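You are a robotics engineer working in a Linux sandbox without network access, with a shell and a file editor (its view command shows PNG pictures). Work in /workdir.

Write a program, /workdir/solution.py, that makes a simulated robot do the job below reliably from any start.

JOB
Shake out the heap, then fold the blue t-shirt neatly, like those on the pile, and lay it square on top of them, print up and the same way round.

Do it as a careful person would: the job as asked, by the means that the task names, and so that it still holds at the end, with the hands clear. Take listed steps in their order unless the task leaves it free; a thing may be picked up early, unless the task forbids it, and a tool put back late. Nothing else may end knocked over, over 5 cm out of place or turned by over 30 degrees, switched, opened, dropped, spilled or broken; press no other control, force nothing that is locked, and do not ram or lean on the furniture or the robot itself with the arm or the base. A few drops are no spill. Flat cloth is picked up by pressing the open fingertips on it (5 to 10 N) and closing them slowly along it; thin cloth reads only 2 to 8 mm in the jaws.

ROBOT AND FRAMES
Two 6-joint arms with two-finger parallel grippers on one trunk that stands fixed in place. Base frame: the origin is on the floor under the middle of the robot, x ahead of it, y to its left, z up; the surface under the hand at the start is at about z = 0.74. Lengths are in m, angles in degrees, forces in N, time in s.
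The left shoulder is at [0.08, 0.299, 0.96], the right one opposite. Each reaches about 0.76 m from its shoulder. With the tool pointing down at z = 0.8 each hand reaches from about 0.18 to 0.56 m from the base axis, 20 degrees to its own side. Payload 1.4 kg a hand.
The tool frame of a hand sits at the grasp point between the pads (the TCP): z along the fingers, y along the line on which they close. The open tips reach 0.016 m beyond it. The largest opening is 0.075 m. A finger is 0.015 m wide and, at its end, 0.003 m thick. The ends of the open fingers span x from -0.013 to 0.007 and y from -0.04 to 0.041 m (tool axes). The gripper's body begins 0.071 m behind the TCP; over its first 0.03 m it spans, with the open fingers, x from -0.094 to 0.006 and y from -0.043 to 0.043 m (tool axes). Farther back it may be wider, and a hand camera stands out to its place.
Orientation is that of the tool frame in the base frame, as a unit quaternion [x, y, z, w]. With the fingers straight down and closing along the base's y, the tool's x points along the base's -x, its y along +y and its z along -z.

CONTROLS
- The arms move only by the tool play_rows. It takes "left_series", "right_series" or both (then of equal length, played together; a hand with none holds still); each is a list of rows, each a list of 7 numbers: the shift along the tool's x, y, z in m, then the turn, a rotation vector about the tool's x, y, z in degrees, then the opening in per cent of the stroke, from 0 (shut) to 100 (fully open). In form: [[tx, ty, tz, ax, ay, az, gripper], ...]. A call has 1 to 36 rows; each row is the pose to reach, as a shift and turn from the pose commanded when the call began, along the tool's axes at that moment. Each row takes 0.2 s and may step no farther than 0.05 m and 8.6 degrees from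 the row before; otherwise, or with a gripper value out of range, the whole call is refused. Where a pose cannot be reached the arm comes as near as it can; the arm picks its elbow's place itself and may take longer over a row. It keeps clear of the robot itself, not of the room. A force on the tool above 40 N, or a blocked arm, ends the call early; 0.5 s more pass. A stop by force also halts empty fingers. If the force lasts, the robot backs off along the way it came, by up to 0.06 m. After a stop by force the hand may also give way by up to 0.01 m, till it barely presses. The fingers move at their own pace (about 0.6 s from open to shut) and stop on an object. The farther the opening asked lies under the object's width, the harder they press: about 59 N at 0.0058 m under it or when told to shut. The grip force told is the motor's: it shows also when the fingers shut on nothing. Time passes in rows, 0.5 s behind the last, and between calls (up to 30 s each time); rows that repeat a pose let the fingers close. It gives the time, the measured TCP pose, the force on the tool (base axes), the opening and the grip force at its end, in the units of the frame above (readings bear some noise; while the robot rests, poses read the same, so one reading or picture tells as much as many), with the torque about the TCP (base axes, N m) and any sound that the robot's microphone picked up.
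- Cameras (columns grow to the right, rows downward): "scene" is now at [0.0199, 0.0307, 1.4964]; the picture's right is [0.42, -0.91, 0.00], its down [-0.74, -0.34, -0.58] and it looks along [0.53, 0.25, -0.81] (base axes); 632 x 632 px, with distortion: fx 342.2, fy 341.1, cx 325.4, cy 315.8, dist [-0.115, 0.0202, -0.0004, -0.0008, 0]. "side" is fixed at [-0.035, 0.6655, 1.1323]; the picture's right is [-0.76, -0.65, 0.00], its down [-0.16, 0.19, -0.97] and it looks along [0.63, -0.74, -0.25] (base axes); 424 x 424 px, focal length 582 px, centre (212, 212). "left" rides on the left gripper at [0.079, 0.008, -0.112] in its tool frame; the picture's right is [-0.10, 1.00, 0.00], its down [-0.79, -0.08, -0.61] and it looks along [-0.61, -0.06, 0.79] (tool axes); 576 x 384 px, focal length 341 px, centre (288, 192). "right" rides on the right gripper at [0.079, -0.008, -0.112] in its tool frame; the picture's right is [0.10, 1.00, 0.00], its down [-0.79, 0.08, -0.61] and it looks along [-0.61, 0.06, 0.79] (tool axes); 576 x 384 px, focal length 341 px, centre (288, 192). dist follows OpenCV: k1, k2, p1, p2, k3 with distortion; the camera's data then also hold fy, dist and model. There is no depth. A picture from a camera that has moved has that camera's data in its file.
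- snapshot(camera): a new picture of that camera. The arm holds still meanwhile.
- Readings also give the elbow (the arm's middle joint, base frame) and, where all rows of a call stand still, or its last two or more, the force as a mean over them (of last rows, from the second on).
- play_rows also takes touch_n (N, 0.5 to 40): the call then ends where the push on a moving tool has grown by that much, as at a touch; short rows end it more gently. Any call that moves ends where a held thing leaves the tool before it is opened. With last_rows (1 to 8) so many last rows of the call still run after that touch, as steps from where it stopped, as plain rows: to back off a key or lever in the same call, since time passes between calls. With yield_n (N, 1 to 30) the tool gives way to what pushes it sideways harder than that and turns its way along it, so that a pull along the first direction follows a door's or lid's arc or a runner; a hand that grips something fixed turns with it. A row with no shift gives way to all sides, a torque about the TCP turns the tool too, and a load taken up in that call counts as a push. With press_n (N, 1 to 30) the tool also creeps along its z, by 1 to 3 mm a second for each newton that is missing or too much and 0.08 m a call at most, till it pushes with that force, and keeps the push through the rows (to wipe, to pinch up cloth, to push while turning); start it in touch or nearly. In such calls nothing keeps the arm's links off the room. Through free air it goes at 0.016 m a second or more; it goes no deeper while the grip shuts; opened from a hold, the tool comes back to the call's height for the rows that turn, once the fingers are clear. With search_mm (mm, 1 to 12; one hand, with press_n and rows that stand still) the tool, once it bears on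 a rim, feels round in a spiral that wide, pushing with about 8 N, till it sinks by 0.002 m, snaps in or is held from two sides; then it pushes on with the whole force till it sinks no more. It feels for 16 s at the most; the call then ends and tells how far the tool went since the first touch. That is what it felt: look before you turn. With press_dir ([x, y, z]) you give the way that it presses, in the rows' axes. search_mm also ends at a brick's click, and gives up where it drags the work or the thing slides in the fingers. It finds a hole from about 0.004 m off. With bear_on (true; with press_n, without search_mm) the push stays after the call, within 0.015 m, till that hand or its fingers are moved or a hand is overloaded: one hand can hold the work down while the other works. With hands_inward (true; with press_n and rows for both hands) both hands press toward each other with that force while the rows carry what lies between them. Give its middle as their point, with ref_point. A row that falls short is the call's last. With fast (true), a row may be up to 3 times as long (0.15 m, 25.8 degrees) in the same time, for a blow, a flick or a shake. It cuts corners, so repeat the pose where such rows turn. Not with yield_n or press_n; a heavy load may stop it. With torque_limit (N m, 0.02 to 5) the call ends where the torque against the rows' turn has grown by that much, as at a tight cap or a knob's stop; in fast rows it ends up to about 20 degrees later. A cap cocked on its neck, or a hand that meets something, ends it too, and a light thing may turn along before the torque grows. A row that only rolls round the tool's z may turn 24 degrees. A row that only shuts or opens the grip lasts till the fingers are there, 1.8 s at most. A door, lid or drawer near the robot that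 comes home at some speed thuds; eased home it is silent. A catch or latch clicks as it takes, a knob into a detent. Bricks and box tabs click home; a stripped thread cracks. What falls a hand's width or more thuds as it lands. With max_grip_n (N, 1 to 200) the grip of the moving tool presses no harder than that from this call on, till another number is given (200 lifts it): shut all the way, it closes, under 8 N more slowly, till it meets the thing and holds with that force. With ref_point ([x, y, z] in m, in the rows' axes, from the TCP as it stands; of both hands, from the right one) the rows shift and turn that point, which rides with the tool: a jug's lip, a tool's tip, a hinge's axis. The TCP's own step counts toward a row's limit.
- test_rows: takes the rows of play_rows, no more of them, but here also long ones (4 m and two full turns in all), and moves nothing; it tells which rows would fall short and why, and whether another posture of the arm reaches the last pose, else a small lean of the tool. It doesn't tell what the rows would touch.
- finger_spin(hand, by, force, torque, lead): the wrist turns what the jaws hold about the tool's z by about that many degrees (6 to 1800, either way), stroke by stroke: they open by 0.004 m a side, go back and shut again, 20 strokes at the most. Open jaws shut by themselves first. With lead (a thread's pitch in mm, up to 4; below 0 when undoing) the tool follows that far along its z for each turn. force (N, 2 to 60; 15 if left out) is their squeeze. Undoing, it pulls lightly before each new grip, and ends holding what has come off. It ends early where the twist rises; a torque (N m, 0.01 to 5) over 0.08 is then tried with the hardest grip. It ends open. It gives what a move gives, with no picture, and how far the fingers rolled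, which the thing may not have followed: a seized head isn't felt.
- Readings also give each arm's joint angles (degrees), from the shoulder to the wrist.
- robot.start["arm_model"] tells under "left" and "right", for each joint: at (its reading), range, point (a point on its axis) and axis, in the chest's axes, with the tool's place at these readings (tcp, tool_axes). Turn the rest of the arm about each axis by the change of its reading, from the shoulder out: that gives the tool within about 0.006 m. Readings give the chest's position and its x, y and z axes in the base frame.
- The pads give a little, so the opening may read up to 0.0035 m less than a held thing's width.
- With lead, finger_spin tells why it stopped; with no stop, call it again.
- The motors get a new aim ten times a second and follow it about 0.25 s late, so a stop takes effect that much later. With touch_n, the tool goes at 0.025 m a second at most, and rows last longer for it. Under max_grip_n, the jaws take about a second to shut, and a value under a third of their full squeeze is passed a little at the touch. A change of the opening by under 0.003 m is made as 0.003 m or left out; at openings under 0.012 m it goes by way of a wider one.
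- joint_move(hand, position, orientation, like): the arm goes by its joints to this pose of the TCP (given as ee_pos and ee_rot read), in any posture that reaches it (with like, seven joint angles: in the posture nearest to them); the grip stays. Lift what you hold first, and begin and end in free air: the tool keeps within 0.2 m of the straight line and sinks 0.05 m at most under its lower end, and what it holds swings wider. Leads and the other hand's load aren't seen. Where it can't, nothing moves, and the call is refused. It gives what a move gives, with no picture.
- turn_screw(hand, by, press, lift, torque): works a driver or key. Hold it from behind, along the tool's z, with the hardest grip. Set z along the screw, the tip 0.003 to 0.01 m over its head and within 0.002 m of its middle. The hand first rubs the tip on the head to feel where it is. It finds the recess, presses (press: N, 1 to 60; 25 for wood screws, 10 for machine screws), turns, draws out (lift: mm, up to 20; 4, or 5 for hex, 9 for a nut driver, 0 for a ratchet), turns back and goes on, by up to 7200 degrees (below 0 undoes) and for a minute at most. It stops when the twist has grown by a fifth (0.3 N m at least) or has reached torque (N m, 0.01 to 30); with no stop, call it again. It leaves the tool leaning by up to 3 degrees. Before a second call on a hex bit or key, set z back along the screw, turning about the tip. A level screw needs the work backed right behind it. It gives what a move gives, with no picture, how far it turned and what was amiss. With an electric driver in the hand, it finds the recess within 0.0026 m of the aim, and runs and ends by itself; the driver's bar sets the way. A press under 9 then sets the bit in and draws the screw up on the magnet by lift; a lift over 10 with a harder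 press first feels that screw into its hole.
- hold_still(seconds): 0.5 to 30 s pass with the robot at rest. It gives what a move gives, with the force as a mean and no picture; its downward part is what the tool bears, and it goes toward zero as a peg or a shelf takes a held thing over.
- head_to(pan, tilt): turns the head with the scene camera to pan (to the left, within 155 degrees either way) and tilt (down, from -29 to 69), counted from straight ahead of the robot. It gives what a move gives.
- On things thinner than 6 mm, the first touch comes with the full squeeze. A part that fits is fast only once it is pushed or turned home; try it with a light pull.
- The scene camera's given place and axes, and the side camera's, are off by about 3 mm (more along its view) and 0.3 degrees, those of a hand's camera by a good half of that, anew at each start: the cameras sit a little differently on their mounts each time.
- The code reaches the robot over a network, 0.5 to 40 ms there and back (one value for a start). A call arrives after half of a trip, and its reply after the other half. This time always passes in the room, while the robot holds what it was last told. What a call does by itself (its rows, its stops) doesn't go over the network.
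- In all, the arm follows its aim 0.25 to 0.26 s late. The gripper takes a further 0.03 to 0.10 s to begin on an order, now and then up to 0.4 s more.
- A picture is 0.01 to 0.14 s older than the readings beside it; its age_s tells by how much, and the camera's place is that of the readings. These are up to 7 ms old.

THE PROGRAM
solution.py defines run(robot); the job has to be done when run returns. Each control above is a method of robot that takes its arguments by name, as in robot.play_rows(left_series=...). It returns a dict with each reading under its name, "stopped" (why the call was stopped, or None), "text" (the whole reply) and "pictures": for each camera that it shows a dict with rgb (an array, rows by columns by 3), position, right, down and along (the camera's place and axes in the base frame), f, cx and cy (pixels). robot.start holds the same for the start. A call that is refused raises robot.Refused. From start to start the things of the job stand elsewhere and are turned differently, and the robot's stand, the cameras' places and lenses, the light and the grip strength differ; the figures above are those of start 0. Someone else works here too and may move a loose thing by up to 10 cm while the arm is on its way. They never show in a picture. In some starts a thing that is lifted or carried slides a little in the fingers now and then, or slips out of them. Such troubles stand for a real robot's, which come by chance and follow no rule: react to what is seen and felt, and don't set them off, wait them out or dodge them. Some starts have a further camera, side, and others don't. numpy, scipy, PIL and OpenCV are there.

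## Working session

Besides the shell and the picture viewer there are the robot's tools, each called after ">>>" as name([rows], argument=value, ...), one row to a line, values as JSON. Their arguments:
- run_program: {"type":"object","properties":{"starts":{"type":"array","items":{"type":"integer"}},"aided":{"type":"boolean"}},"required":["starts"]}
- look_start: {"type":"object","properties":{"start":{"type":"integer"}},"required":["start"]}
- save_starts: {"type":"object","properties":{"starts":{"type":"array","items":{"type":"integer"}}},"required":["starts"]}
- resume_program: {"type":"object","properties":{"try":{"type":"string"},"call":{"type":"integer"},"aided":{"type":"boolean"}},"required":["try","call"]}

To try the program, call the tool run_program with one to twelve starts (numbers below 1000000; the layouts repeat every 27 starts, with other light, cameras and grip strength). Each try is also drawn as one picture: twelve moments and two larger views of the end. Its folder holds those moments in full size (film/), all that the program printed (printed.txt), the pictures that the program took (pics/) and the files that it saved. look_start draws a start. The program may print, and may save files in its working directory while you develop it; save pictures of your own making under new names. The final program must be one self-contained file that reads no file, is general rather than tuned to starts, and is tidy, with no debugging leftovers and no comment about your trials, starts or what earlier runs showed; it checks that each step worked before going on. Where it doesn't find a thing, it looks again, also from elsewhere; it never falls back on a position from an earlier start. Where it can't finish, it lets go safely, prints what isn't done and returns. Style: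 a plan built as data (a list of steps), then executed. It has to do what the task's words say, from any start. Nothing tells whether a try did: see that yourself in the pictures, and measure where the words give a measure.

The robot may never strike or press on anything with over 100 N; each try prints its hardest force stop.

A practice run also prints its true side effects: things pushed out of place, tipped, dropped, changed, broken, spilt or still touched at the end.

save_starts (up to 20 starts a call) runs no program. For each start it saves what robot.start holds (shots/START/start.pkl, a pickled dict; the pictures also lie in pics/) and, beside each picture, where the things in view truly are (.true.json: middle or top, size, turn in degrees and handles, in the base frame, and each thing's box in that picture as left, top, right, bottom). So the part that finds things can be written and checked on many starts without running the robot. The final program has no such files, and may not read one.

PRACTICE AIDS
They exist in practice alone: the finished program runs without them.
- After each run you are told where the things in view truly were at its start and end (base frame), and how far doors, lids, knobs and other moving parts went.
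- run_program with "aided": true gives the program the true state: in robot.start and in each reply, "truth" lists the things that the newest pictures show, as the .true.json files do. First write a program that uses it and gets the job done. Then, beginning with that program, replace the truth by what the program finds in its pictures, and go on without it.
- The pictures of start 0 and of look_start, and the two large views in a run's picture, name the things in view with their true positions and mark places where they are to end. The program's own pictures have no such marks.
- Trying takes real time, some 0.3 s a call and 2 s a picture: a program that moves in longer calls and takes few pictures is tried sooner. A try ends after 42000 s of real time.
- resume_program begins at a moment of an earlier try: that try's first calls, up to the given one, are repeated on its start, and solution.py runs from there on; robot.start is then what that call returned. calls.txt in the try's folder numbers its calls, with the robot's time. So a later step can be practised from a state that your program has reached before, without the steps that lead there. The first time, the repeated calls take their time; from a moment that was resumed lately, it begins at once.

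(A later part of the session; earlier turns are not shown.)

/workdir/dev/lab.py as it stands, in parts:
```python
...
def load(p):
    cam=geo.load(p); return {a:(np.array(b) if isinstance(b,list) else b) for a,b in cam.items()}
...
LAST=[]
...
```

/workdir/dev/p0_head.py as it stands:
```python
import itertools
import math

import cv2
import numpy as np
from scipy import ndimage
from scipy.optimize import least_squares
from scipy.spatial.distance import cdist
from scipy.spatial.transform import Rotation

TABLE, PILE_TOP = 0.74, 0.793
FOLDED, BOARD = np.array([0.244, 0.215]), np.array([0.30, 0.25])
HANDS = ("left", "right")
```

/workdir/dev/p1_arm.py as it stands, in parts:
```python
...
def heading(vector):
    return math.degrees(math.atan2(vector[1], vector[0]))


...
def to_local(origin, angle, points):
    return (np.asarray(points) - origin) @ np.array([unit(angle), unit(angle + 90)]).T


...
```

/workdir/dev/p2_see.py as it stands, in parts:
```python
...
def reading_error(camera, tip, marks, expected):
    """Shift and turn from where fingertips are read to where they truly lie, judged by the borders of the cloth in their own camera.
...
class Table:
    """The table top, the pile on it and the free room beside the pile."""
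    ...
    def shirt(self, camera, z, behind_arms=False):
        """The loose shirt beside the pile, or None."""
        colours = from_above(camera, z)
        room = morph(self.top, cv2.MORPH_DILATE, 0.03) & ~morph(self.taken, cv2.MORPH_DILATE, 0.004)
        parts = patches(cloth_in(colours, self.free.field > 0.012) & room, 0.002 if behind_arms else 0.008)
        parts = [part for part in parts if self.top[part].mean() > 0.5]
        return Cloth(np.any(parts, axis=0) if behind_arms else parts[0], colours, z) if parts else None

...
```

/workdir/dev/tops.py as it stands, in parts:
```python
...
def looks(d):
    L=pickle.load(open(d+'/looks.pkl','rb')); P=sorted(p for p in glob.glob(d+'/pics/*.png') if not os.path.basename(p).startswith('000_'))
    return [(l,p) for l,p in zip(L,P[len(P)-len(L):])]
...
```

View /workdir/tmp/a.jpg

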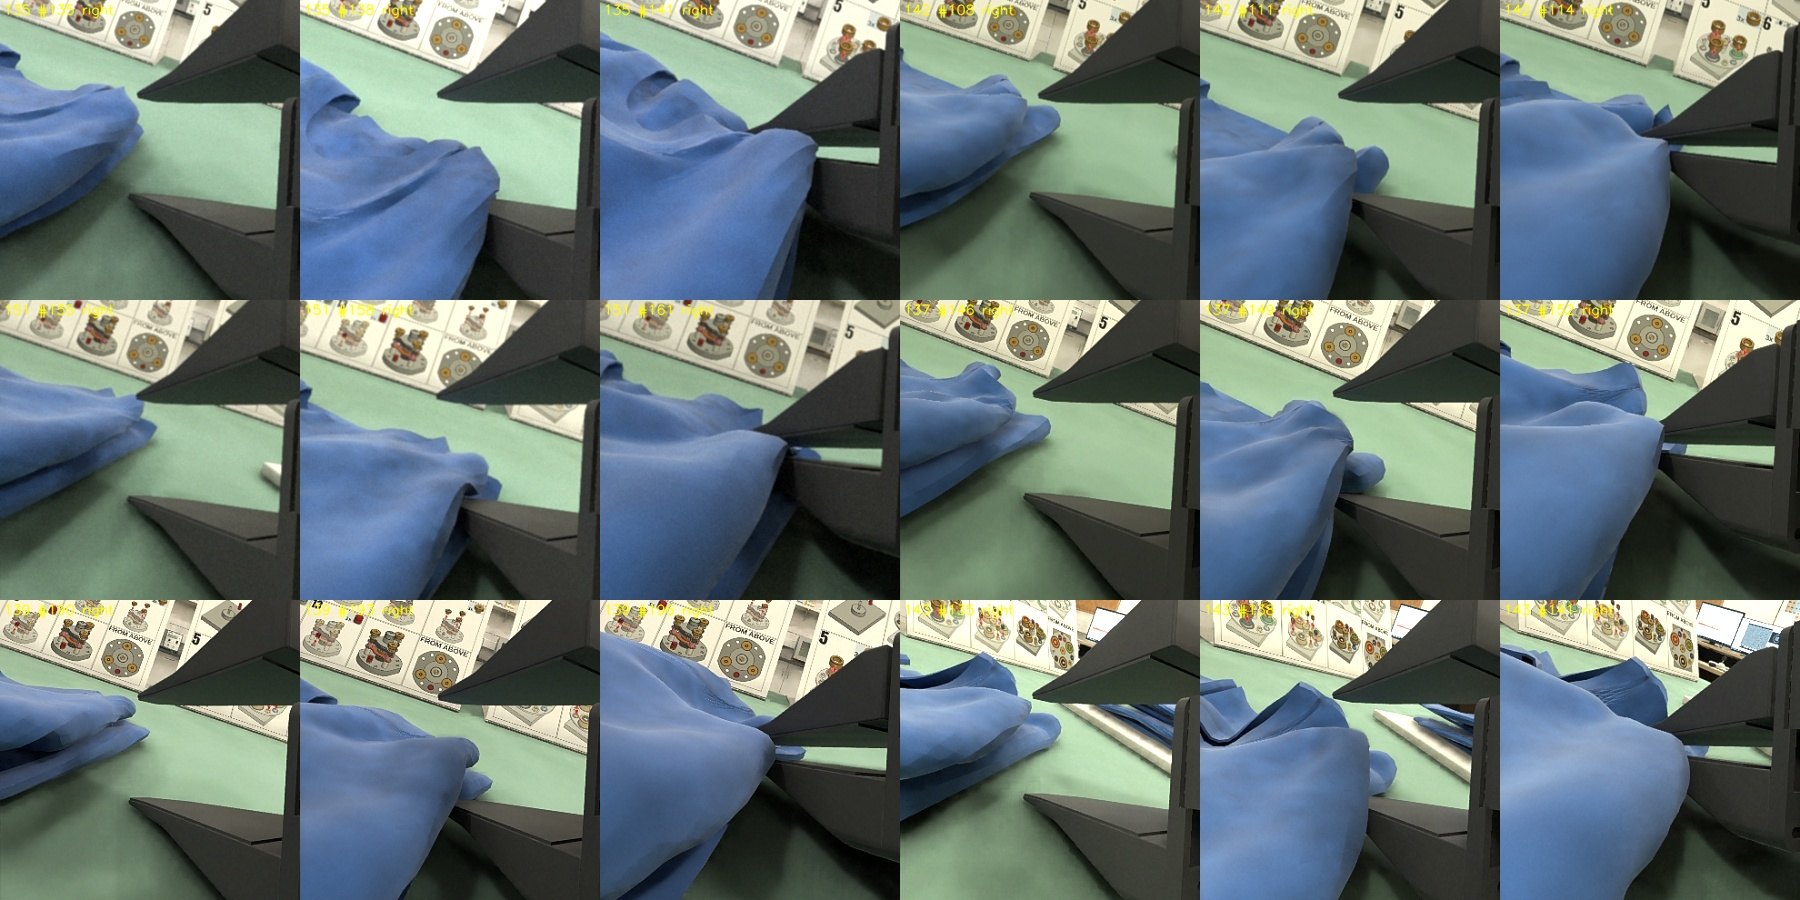

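```bash
cd /workdir; cat > dev/touch.py <<'P'
exec(open('/workdir/dev/lab.py').read())
for run in sys.argv[2:]:
    d='/workdir/runs/'+(run if '_' in run else sys.argv[1]+'_start'+run); M=pickle.load(open(d+'/moves.pkl','rb'))
    for h in HANDS:
        S=[m for m in M if h in m['rows'][-1] and abs(m['rows'][-1][h][5])>40 and m['rows'][-1][h][6]>=60]
        for k,m in enumerate(S):
            c=m['rows'][-1][h]; r=m['r']; R=Rotation.from_quat(r[h+'_ee_rot']).as_matrix(); z=R[:,2]; a=heading(z)
            F=np.array(r[h+'_wrist_force']); T=np.array(r[h+'_moment'])
            if c[2]>0.85: continue
            nxt=S[k+1] if k+1<len(S) else None
            if nxt and len(nxt['rows'])==1: continue
            print(run,m['n'],h[0],'slide' if len(m['rows'])>1 else 'touch','z%.3f lag%3.0f'%(r[h+'_ee_pos'][2]+0.016*z[2],1000*(r[h+'_ee_pos'][2]+0.016*z[2]-c[2])),'lean%.0f'%np.degrees(np.arccos(-z[2])),'roll%.0f'%np.degrees(np.arcsin(R[2,0])),'F along,left,up',np.append(to_local(0,a,F[:2]),F[2]).round(),'M',np.append(to_local(0,a,T[:2]),T[2]).round(2))
P
python3 dev/touch.py 028 135 142 151 137 139 143; for s in 135 142 151 137 139 143; do echo $s $(grep -B1 located runs/028_start$s/log.txt | grep located | tail -4 | cut -c10-46 | tr -d '\n'); done
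```

```text
135 120 l touch z0.763 lag 19 lean64 roll1 F along,left,up [-7. -5. 12.] M [-0.05  0.26  0.02]
135 122 l slide z0.769 lag  9 lean63 roll-1 F along,left,up [-5. -4.  4.] M [ 0.1  -0.1  -0.07]
135 133 l touch z0.766 lag 22 lean64 roll1 F along,left,up [-5. -6. 10.] M [-0.07  0.17  0.  ]
135 136 l slide z0.768 lag  6 lean62 roll0 F along,left,up [-4. -5.  3.] M [-0.09 -0.   -0.07]
135 133 r touch z0.776 lag 20 lean65 roll0 F along,left,up [-6. -2. 11.] M [-0.11  0.33 -0.03]
135 136 r slide z0.783 lag 11 lean64 roll-0 F along,left,up [-5. -1.  4.] M [-0.06 -0.13  0.05]
142 93 l touch z0.757 lag 17 lean63 roll1 F along,left,up [-5. -6.  9.] M [-0.06  0.18 -0.04]
142 95 l slide z0.760 lag  7 lean62 roll-0 F along,left,up [-4. -4.  4.] M [-0.01 -0.01 -0.08]
142 106 l touch z0.761 lag 20 lean64 roll3 F along,left,up [-2. -8.  8.] M [-0.08  0.17  0.04]
142 109 l slide z0.764 lag  7 lean63 roll0 F along,left,up [-2. -8.  4.] M [-0.01 -0.03 -0.08]
142 106 r touch z0.769 lag 20 lean64 roll0 F along,left,up [-10.  -1.  13.] M [-0.11  0.35 -0.04]
142 109 r slide z0.779 lag 14 lean64 roll0 F along,left,up [-4. -1.  4.] M [ 0.   -0.11  0.06]
151 140 l touch z0.758 lag 17 lean63 roll1 F along,left,up [-4. -6.  8.] M [-0.07  0.14  0.05]
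151 142 l slide z0.764 lag 10 lean63 roll-1 F along,left,up [-4. -5.  4.] M [ 0.13 -0.05 -0.1 ]
151 153 l touch z0.761 lag 19 lean63 roll1 F along,left,up [-2. -9.  7.] M [-0.05  0.14  0.03]
151 156 l slide z0.765 lag  9 lean63 roll0 F along,left,up [-2. -9.  4.] M [-0.05 -0.07 -0.09]
151 153 r touch z0.754 lag 11 lean63 roll0 F along,left,up [-4.  1.  6.] M [-0.09  0.15 -0.02]
151 156 r slide z0.763 lag 13 lean64 roll-0 F along,left,up [-6. -1.  4.] M [-0.05 -0.1   0.05]
137 131 l touch z0.760 lag 14 lean63 roll1 F along,left,up [-6. -5.  8.] M [-0.13  0.19  0.  ]
137 133 l slide z0.762 lag  7 lean62 roll-0 F along,left,up [-4. -5.  4.] M [ 0.01  0.01 -0.1 ]
137 144 l touch z0.762 lag 16 lean63 roll2 F along,left,up [-1. -6.  6.] M [-0.11  0.16  0.  ]
137 147 l slide z0.765 lag  7 lean63 roll0 F along,left,up [-1. -3.  4.] M [-0.06 -0.02 -0.11]
137 144 r touch z0.775 lag 23 lean65 roll1 F along,left,up [-9. -2. 12.] M [-0.15  0.42 -0.09]
137 147 r slide z0.782 lag 11 lean63 roll1 F along,left,up [-6. -2.  4.] M [ 0.07 -0.13  0.04]
139 174 l touch z0.779 lag 31 lean65 roll2 F along,left,up [-7. -6. 12.] M [-0.09  0.31  0.06]
139 176 l slide z0.783 lag  9 lean63 roll-0 F along,left,up [-4. -5.  3.] M [-0.04 -0.01 -0.09]
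139 187 l touch z0.776 lag 29 lean65 roll1 F along,left,up [-4. -7. 10.] M [-0.1   0.19  0.05]
139 191 l slide z0.781 lag  8 lean62 roll0 F along,left,up [-2. -6.  4.] M [-0.05 -0.04 -0.05]
139 188 r touch z0.747 lag 12 lean63 roll-0 F along,left,up [-5.  0.  9.] M [-0.01  0.16 -0.01]
139 191 r slide z0.756 lag 12 lean64 roll-0 F along,left,up [-5.  0.  5.] M [ 0.01 -0.13  0.04]
143 120 l touch z0.763 lag 14 lean63 roll2 F along,left,up [-4. -7.  7.] M [-0.06  0.14  0.06]
143 122 l slide z0.765 lag  6 lean62 roll0 F along,left,up [-3. -5.  4.] M [-0.09  0.01 -0.08]
143 133 l touch z0.763 lag 15 lean63 roll1 F along,left,up [  1. -11.   7.] M [0.03 0.13 0.  ]
143 136 l slide z0.765 lag  6 lean63 roll-0 F along,left,up [-4.  6.  2.] M [-0.06  0.04 -0.04]
143 133 r touch z0.764 lag 21 lean64 roll1 F along,left,up [-9. -1. 11.] M [-0.15  0.36  0.02]
143 136 r slide z0.774 lag 14 lean64 roll1 F along,left,up [-7.  0.  5.] M [ 0.07 -0.1  -0.04]
135 [15. -3. -0.] [0.7 1.7 1.4] cost 44 [ 15. -13. -15.] [-1.1 4.4 -3.1] co [14. 3. -1.] [ 0.5 0.3 -0.8] cost [ 17. -8. -24.] [-2.6 2.9 -1.3] co
142 [2. 0. 1.] [-1.4 1.3 1.3] cost 14 [ 3. -8. -4.] [ 0.3 4.9 -2.6] cost [2. 6. 2.] [-0.3 -0.4 0.8] cost 14 [ 9. -3. -10.] [-2.3 5.2 -2. ] co
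151 [ 3. -0. -2.] [-0.6 1.1 3.1] cost [3. 7. 3.] [ 0.6 1.7 -1.9] cost 29 [4. 4. 1.] [-0.5 0.7 2.9] cost 11 [-5. 11. -2.] [-1.3 3. 1. ] cost
137 [ 3. -3. -4.] [-0.8 0.8 -0.8] cost [ 4. -11. -10.] [-2.2 2.2 0.2] co [ 3. -1. -2.] [ 0.3 -1.6 -0.7] cost [ 10. -7. -21.] [-2.3 1.7 0.6] co
139 [ 2. 12. -16.] [ 5.4 2.5 -1.2] co [ 7. 12. 5.] [ 0.5 -1.1 -0.3] cost [-1. 5. -4.] [ 3.6 2.1 -1.3] cost [-3. 21. -4.] [-0.7 0.9 0.9] cost
143 [ 1. 3. -8.] [ 0.6 0.7 -1.3] cost [ 0. -1. 0.] [-0.9 0.4 0.7] cost [ 0. 3. -3.] [ 1.1 0.2 -0.3] cost [ 0. 8. -6.] [-3.3 0.7 1.4] cost
```

```bash
cd /workdir; S=300 C=6 python3 dev/all.py 028 "hanging,hanging:side,placed held,final:side" 137 139 143 142
```

```text
(no output)
```

View /workdir/tmp/a.jpg

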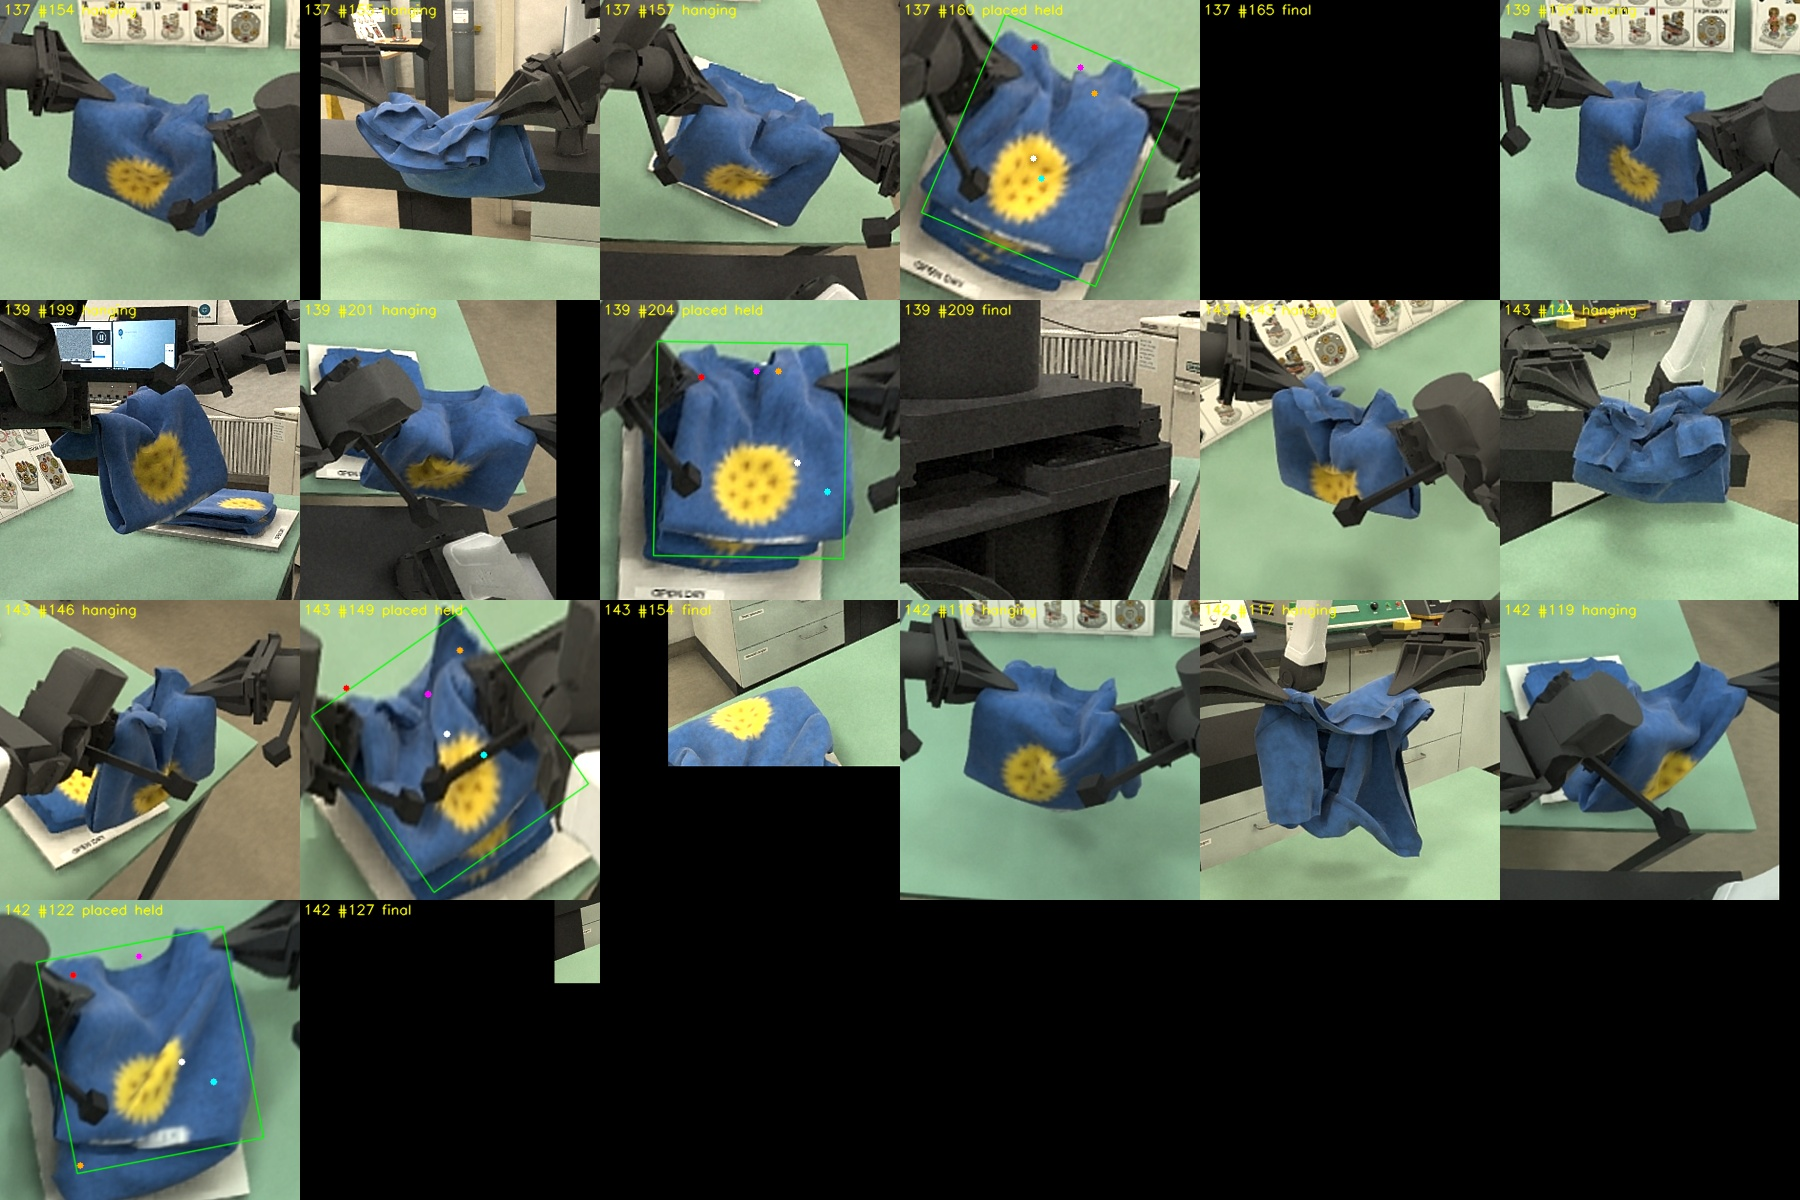

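```bash
cd /workdir; S=260 C=7 python3 dev/all.py 028 "flat,one side,strip,packet" 136 141 144 148 158 135 151 139; grep -h "  packet\|  strip" runs/028_start141/log.txt runs/028_start158/log.txt runs/028_start148/log.txt runs/028_start143/log.txt | uniq
```

```text
  strip [0.43  0.337] -77.0 [0.472 0.337] fill 0.83 [ 0.016 -0.032]
  strip [0.392 0.321] -72.5 [0.474 0.213] fill 0.96 [0.007 0.004]
  packet [0.528 0.021] -81.38379637935142 [0.23  0.232] fill 0.94 out 0.002 [-0.058  0.027]
  strip [0.511 0.135] -81.5 [0.23  0.232] fill 0.94 False
  strip [0.388 0.41 ] -69.0 [0.47  0.348] fill 0.83 False
  strip [0.365 0.388] -62.5 [0.47  0.218] fill 0.94 [0.005 0.   ]
  strip [0.295 0.345] -50.5 [0.477 0.215] fill 0.94 [ 0.006 -0.012]
  packet [0.518 0.114] -60.560143503474464 [0.229 0.241] fill 0.92 out 0.004 [-0.056  0.017]
  strip [0.462 0.214] -60.5 [0.229 0.241] fill 0.92 False
  strip [0.4   0.382] -71.0 [0.456 0.342] fill 0.84 False
  strip [0.4   0.339] -80.0 [0.474 0.248] fill 0.82 [0.002 0.04 ]
  strip [0.383 0.39 ] -69.5 [0.478 0.357] fill 0.80 False
  strip [0.397 0.38 ] -67.5 [0.474 0.212] fill 0.94 [ 0.006 -0.012]
  strip [0.311 0.34 ] -54.0 [0.475 0.214] fill 0.95 [ 0.006 -0.012]
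  packet [0.534 0.105] -64.1477818947436 [0.241 0.228] fill 0.96 out 0.004 [-0.071  0.011]
  packet [0.481 0.177] -18.91313900864063 [0.246 0.221] fill 0.95 out 0.004 [-0.072  0.008]
```

View /workdir/tmp/a.jpg

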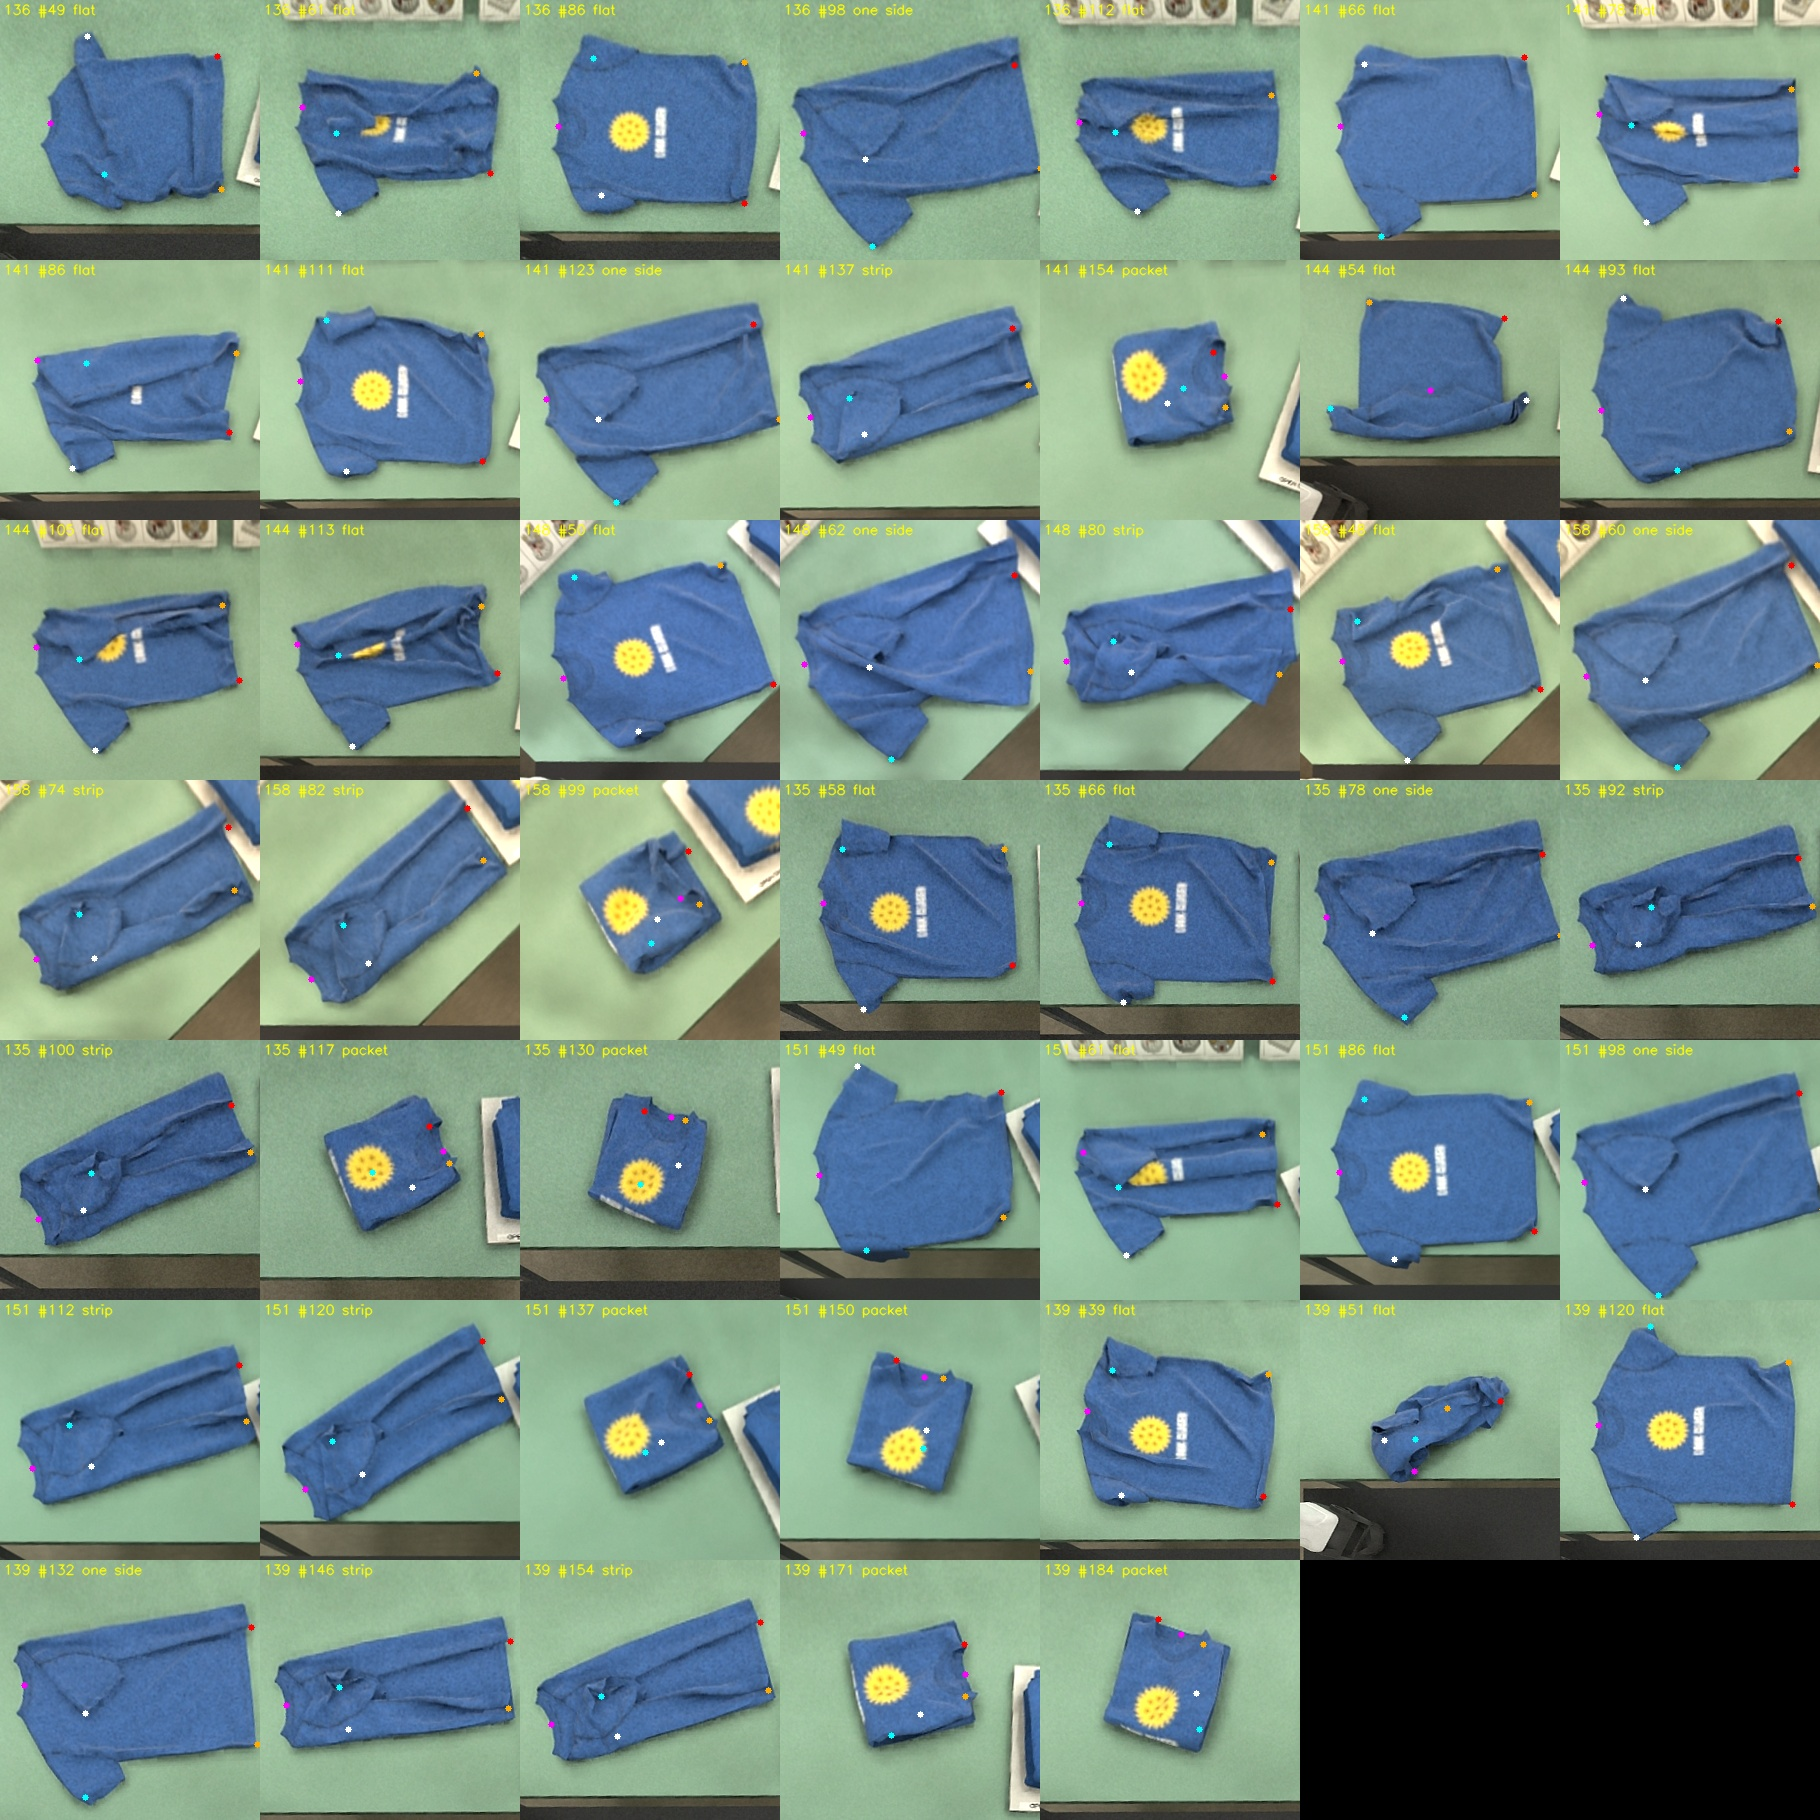

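```bash
cd /workdir; S=260 C=7 python3 dev/all.py 028 "missed:hand" 138 144 148; cp tmp/a.jpg tmp/b.jpg; python3 dev/pinches.py 028 | head -26 | cut -c10-; grep -h located runs/028_start144/log.txt runs/028_start148/log.txt | cut -c1-60; grep "one side mis" runs/028_start136/log.txt
```

```text
136 #102 l d0.28 yaw -73 t  5 o 50 bank  2.9 along  -2 lat  15 z0.743 F 11 w0.0
138 #24 l d0.50 yaw   0 t  8 o 50 bank -1.2 along   5 lat  -7 z0.745 F  5 w0.0
138 #26 l d0.49 yaw   0 t  8 o 65 bank -1.8 along   6 lat  -7 z0.744 F  9 w0.0
138 #28 l d0.48 yaw   0 t  8 o 80 bank -1.7 along  10 lat  -6 z0.746 F  8 w0.6
138 #43 l d0.51 yaw   0 t  8 o 50 bank -1.3 along   3 lat  -6 z0.744 F  6 w0.0
138 #45 l d0.50 yaw   0 t  8 o 65 bank -1.5 along   4 lat  -6 z0.743 F  9 w0.0
138 #47 l d0.50 yaw   0 t  8 o 80 bank -1.6 along   8 lat  -7 z0.746 F  7 w0.0
138 #62 l d0.52 yaw   0 t 11 o 50 bank -1.3 along   5 lat  -7 z0.745 F  6 w0.0
138 #64 l d0.52 yaw   0 t  8 o 65 bank -1.3 along   5 lat  -5 z0.745 F  9 w0.0
144 #44 r d0.57 yaw   0 t 20 o 50 bank  0.8 along  11 lat   3 z0.754 F  8 w0.0
144 #46 r d0.56 yaw   0 t 20 o 65 bank  1.6 along  16 lat   6 z0.754 F 11 w0.0
144 #48 r d0.56 yaw   0 t 17 o 80 bank  1.3 along  23 lat   7 z0.755 F 10 w0.0
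144 #83 r d0.61 yaw   0 t 29 o 50 bank  0.8 along  21 lat   6 z0.761 F  9 w0.0
144 #85 r d0.60 yaw   0 t 26 o 65 bank  0.8 along  32 lat   6 z0.762 F  7 w0.0
148 #66 r d0.47 yaw  77 t  5 o 50 bank -1.4 along   2 lat  -6 z0.751 F  2 w0.0
148 #68 r d0.48 yaw  76 t  5 o 65 bank -1.4 along  -3 lat  -7 z0.746 F  1 w0.0
148 #90 l d0.40 yaw   0 t  8 o 50 bank -0.2 along   7 lat  -2 z0.741 F  4 w0.0
148 #101 l d0.41 yaw   0 t  8 o 50 bank -0.2 along   8 lat  -1 z0.742 F  4 w0.0
158 #101 l d0.49 yaw   0 t  8 o 50 bank -0.4 along   6 lat  -2 z0.747 F  6 w0.0
 miss 2 mean [-0.258  3.096 -0.725  0.742  8.782  3.374] sd [1.019 2.616 4.032 0.002 3.323 1.284]
miss 9 mean [-0.663  5.918 -3.608  0.744  6.257  2.673] sd [0.511 2.194 1.947 0.002 1.371 1.55 ]
iss 0 mean [ 0.136 17.103  2.788  0.749  5.44   3.06 ] sd [0.383 4.554 2.498 0.007 1.877 1.076]
s 16 miss 1 mean [ 1.779 -2.679  9.514  0.741 10.475  3.031] sd [0.807 1.902 3.761 0.002 4.725 1.054]
 miss 0 mean [-0.12   4.056  0.014  0.744  7.504  3.804] sd [1.089 2.923 4.923 0.002 2.281 1.167]
miss 5 mean [-0.015  9.203  1.087  0.748  5.964  3.04 ] sd [0.878 6.402 4.607 0.005 1.95  1.679]
  located [ 1.  1. -7.] [ 2.  -0.6  1.7] cost 12 [184]
  located [ -0. -19.  -7.] [-0.4  0.4  0.2] cost 19 [211]
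  located [ 4. -6. -4.] [-1.  -2.8  3.3] cost 98 [364, 47, 0
  located [ -0.  -9. -10.] [0.2 1.5 1.5] cost 72 [272, 0, 0]
  located [ 1. -4. -2.] [-2.6 -0.8  1.5] cost 75 [255]
  located [ -9.   1. -23.] [-1.   0.   0.1] cost 92 [327]
  one side misfit 0.0033 area 0.139 [0.481 0.341] -75.7 [0.002 0.024]
```

View /workdir/tmp/b.jpg

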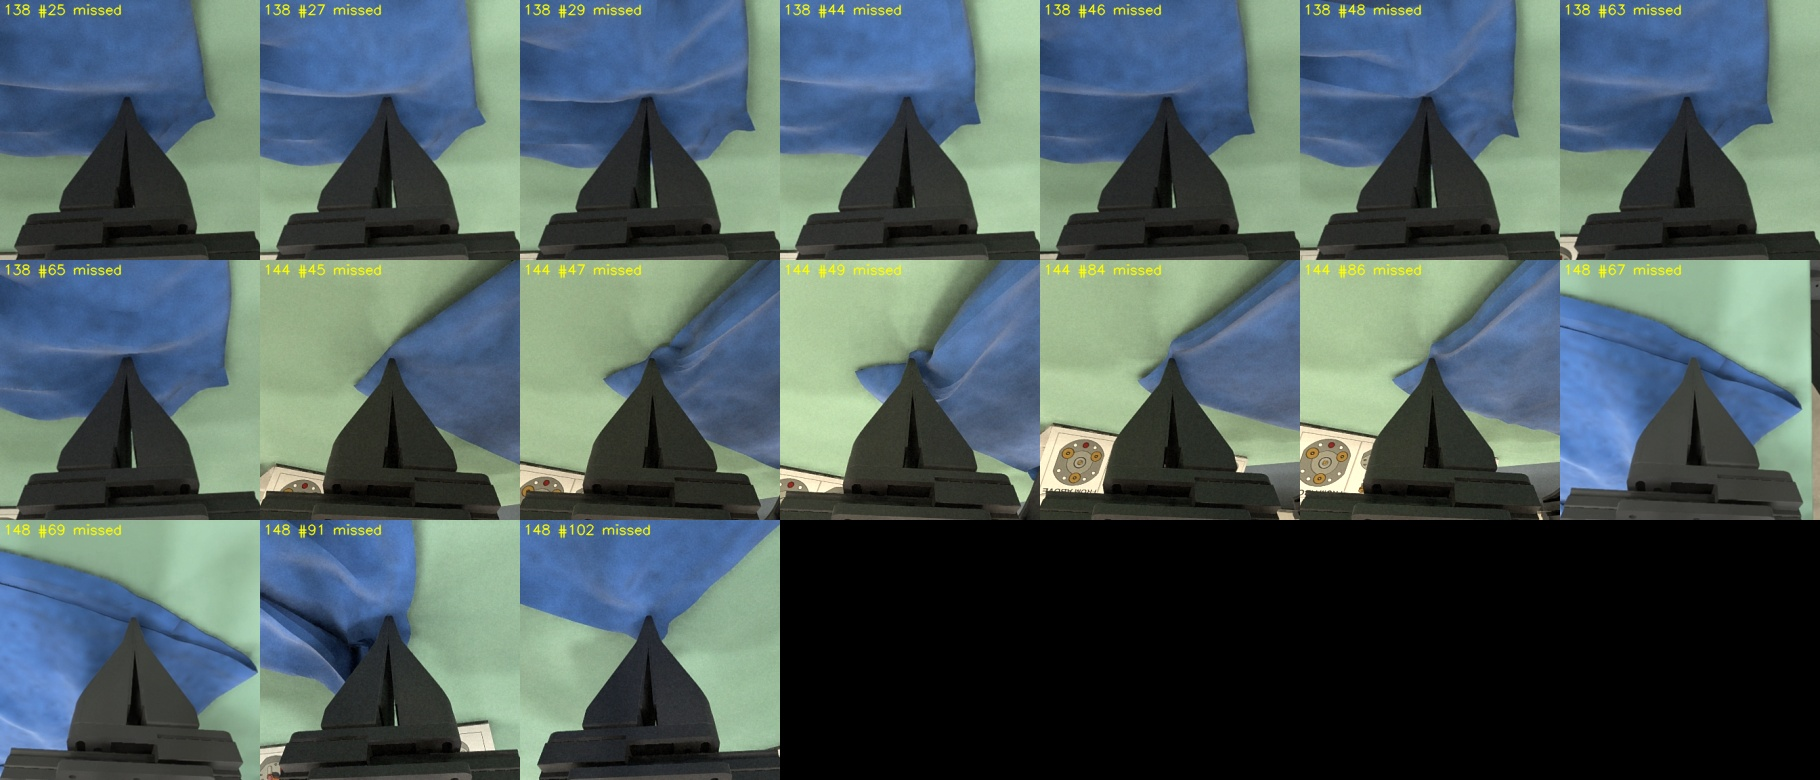

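```bash
cd /workdir; cat > tmp/q.py <<'P'
exec(open('/workdir/dev/lab.py').read())
d='/workdir/runs/028_start138'; M=pickle.load(open(d+'/moves.pkl','rb'))
for l,p in looks(d):
    if l['tag']=='survey': T=Table(load(p))
    elif l['tag'] in('laid','line'): sh=T.shirt(load(p),0.746)
    elif l['tag']=='missed':
        r=[m for m in M if m['n']<l['n']][-1]['r']; tip=r['left_ee_pos']+Rotation.from_quat(r['left_ee_rot']).apply([0,0,0.016])
        reading_error(load(p),tip,sh.marks,np.zeros(6)); print(l['n'],*LAST)
P
python3 tmp/q.py; for s in 141 143 158 142; do echo $s; sed -n '/STEP fold it in half/,/LOOK draped/p' runs/028_start$s/log.txt | grep -v "LOOK\|grips\|t=" | sed 's/array//g' | cut -c1-140 | tail -13; done; S=300 C=6 python3 dev/all.py 028 "drawn,draped,packet" 141 143 158
```

```text
25   located [  7. -16. -13.] [-0.7  0.  -1.1] cost 22 [203]
27   located [  4. -10. -14.] [-0.8  1.7 -0.3] cost 18 [204]
29   located [  3.  -5. -14.] [0.2 0.8 1.6] cost 21 [202]
44   located [  5. -13.  -9.] [ 0.8 -0.1 -0.2] cost 12 [192]
46   located [  3.  -8. -11.] [-0.5  0.8  0.2] cost 9 [196]
48   located [ -1.   0. -11.] [-0.2  2.   2.2] cost 22 [199]
63   located [  5. -17. -11.] [ 0.7  0.7 -0.5] cost 18 [200]
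65   located [ 11. -15. -14.] [1.  1.3 0.6] cost 19 [206]
141
      l [0.473 0.325 0.79 ] y-8 t3 b0 err=[2 3 9] F=[1 0 2] w=36.2
      r [0.318 0.256 0.79 ] y56 t32 b0 err=[0 1 6] F=[-1 -2  0] w=36.0
  located [ 3.  1. -0.] [-1.1 -1.6 -0.5] cost 22 [196]
  located [ 18.  -7. -20.] [-1.7 -2.4  6.9] cost 32 [179]
      l [0.47  0.324 0.728] y-8 t3 b0 err=[ 4  0 14] F=[0 0 4] w=2.6
      r [0.3   0.263 0.727] y56 t29 b0 err=[12 14 32] F=[-3 -8  6] w=3.0
      l [0.455 0.372 0.762] y-8 t3 b0 err=[ -2  -3 -10] F=[ 7  1 -2] w=2.6
      r [0.285 0.311 0.782] y68 t41 b0 err=[  5 -10  -9] F=[ 6 12  0] w=3.0
  hem [ 0.554 -0.075] -67.95 [([-0.449,  0.076]), ([-0.435, -0.089])] [([0.022, 0.082]), ([ 0.03 , -0.082])]
      l [ 0.604 -0.004  0.762] y-14 t34 b0 err=[-5  7 10] F=[-2  2  2] w=2.2
      r [ 0.442 -0.039  0.769] y28 t21 b30 err=[ 7 -2 10] F=[1 0 1] w=2.9
      l [ 0.609 -0.011  0.762] y-14 t34 b0 err=[-1  2  5] F=[-14   8   1] w=2.2
      r [ 0.435 -0.037  0.769] y28 t21 b30 err=[13 -3  5] F=[6 0 1] w=2.9
143
      l [0.38  0.364 0.79 ] y11 t3 b0 err=[3 3 5] F=[1 0 3] w=37.8
      r [0.255 0.264 0.79 ] y80 t29 b0 err=[-3  5 10] F=[0 1 3] w=35.8
  located [ 0.  3. -3.] [ 1.1  0.2 -0.3] cost 14 [196]
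  located [ 0.  8. -6.] [-3.3  0.7  1.4] cost 21 [187]
      l [0.379 0.361 0.73 ] y11 t3 b0 err=[ 1  0 12] F=[-2  1  7] w=2.4
      r [0.255 0.256 0.72 ] y80 t26 b0 err=[ 4 16 32] F=[-3 -7  7] w=2.0
      l [0.35  0.402 0.765] y11 t3 b0 err=[-2 -3 -5] F=[ 5  3 -3] w=2.4
      r [0.225 0.296 0.768] y92 t32 b0 err=[ 9  6 18] F=[ -4 -11   2] w=2.0
  hem [0.589 0.017] -48.625 [([-0.447,  0.073]), ([-0.455, -0.073])] [([0.023, 0.073]), ([ 0.022, -0.081])]
      l [0.612 0.092 0.77 ] y11 t28 b0 err=[-11   3   3] F=[-12   6   0] w=2.4
      r [0.496 0.003 0.762] y46 t21 b30 err=[0 0 3] F=[-12  -4   1] w=1.8
      l [0.624 0.09  0.77 ] y11 t31 b0 err=[-10   2   6] F=[-12   6   1] w=2.4
      r [0.496 0.003 0.762] y40 t21 b30 err=[-3  2 -4] F=[ 8  2 -1] w=2.0
158
      l [0.363 0.371 0.79 ] y14 t3 b0 err=[0 1 8] F=[0 1 2] w=37.0
      r [0.246 0.265 0.79 ] y84 t26 b0 err=[-5  3  6] F=[ -4 -11   0] w=36.1
  located [2. 3. 0.] [ 2.5  0.7 -4.5] cost 19 [177]
  located [  8.   7. -14.] [-2.7  1.   1.1] cost 24 [203]
      l [0.361 0.368 0.728] y14 t3 b0 err=[ 1 -1 14] F=[-1 -1  9] w=3.0
      r [0.238 0.258 0.725] y84 t23 b0 err=[ 5 10 28] F=[ -3 -11   4] w=3.2
      l [0.329 0.407 0.762] y14 t3 b0 err=[-4 -4 -4] F=[ 5  2 -3] w=3.0
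      r [0.207 0.296 0.776] y120 t53 b0 err=[ 6 -4  2] F=[-3 -7  3] w=3.2
  hem [0.586 0.03 ] -46.55 [([-0.45,  0.07]), ([-0.447, -0.081])] [([0.025, 0.072]), ([ 0.025, -0.08 ])]
      l [0.594 0.106 0.768] y14 t25 b0 err=[-6  1  5] F=[-10   6   0] w=3.0
      r [0.479 0.01  0.767] y50 t21 b30 err=[2 0 7] F=[-12  -5   2] w=3.2
      l [0.601 0.105 0.768] y14 t25 b0 err=[ 0 -2  9] F=[-13   6   1] w=3.0
      r [0.476 0.01  0.767] y50 t21 b30 err=[7 1 8] F=[3 2 1] w=3.2
142
      l [0.42  0.329 0.79 ] y2 t3 b0 err=[1 5 8] F=[0 0 2] w=37.0
      r [0.278 0.252 0.79 ] y65 t26 b0 err=[-4  5  4] F=[ -5 -10  -1] w=36.2
  located [2. 6. 2.] [-0.3 -0.4  0.8] cost 14 [184]
  located [  9.  -3. -10.] [-2.3  5.2 -2. ] cost 10 [178]
      l [0.418 0.323 0.727] y2 t3 b0 err=[ 2  1 15] F=[-4  0  7] w=2.2
      r [0.27  0.255 0.723] y71 t26 b0 err=[ 5 11 29] F=[-1  0  4] w=2.5
      l [0.395 0.368 0.76 ] y2 t3 b0 err=[-4 -4 -7] F=[ 7  0 -3] w=2.2
      r [0.247 0.3   0.772] y83 t35 b0 err=[  5  -9 -14] F=[ 4 12 -1] w=2.2
  hem [ 0.577 -0.056] -56.5 [([-0.456,  0.082]), ([-0.461, -0.075])] [([0.02 , 0.073]), ([ 0.015, -0.084])]
      l [0.615 0.018 0.761] y-4 t34 b0 err=[-9  5  1] F=[-12   7   2] w=2.2
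      r [ 0.481 -0.058  0.766] y31 t15 b30 err=[ 1 -1  4] F=[-10  -2   1] w=2.2
      l [0.625 0.013 0.761] y-4 t37 b0 err=[-8  2  7] F=[-6  3  2] w=2.2
      r [ 0.48  -0.057  0.766] y25 t15 b30 err=[ -5  -1 -11] F=[ 9  4 -3] w=2.2
```

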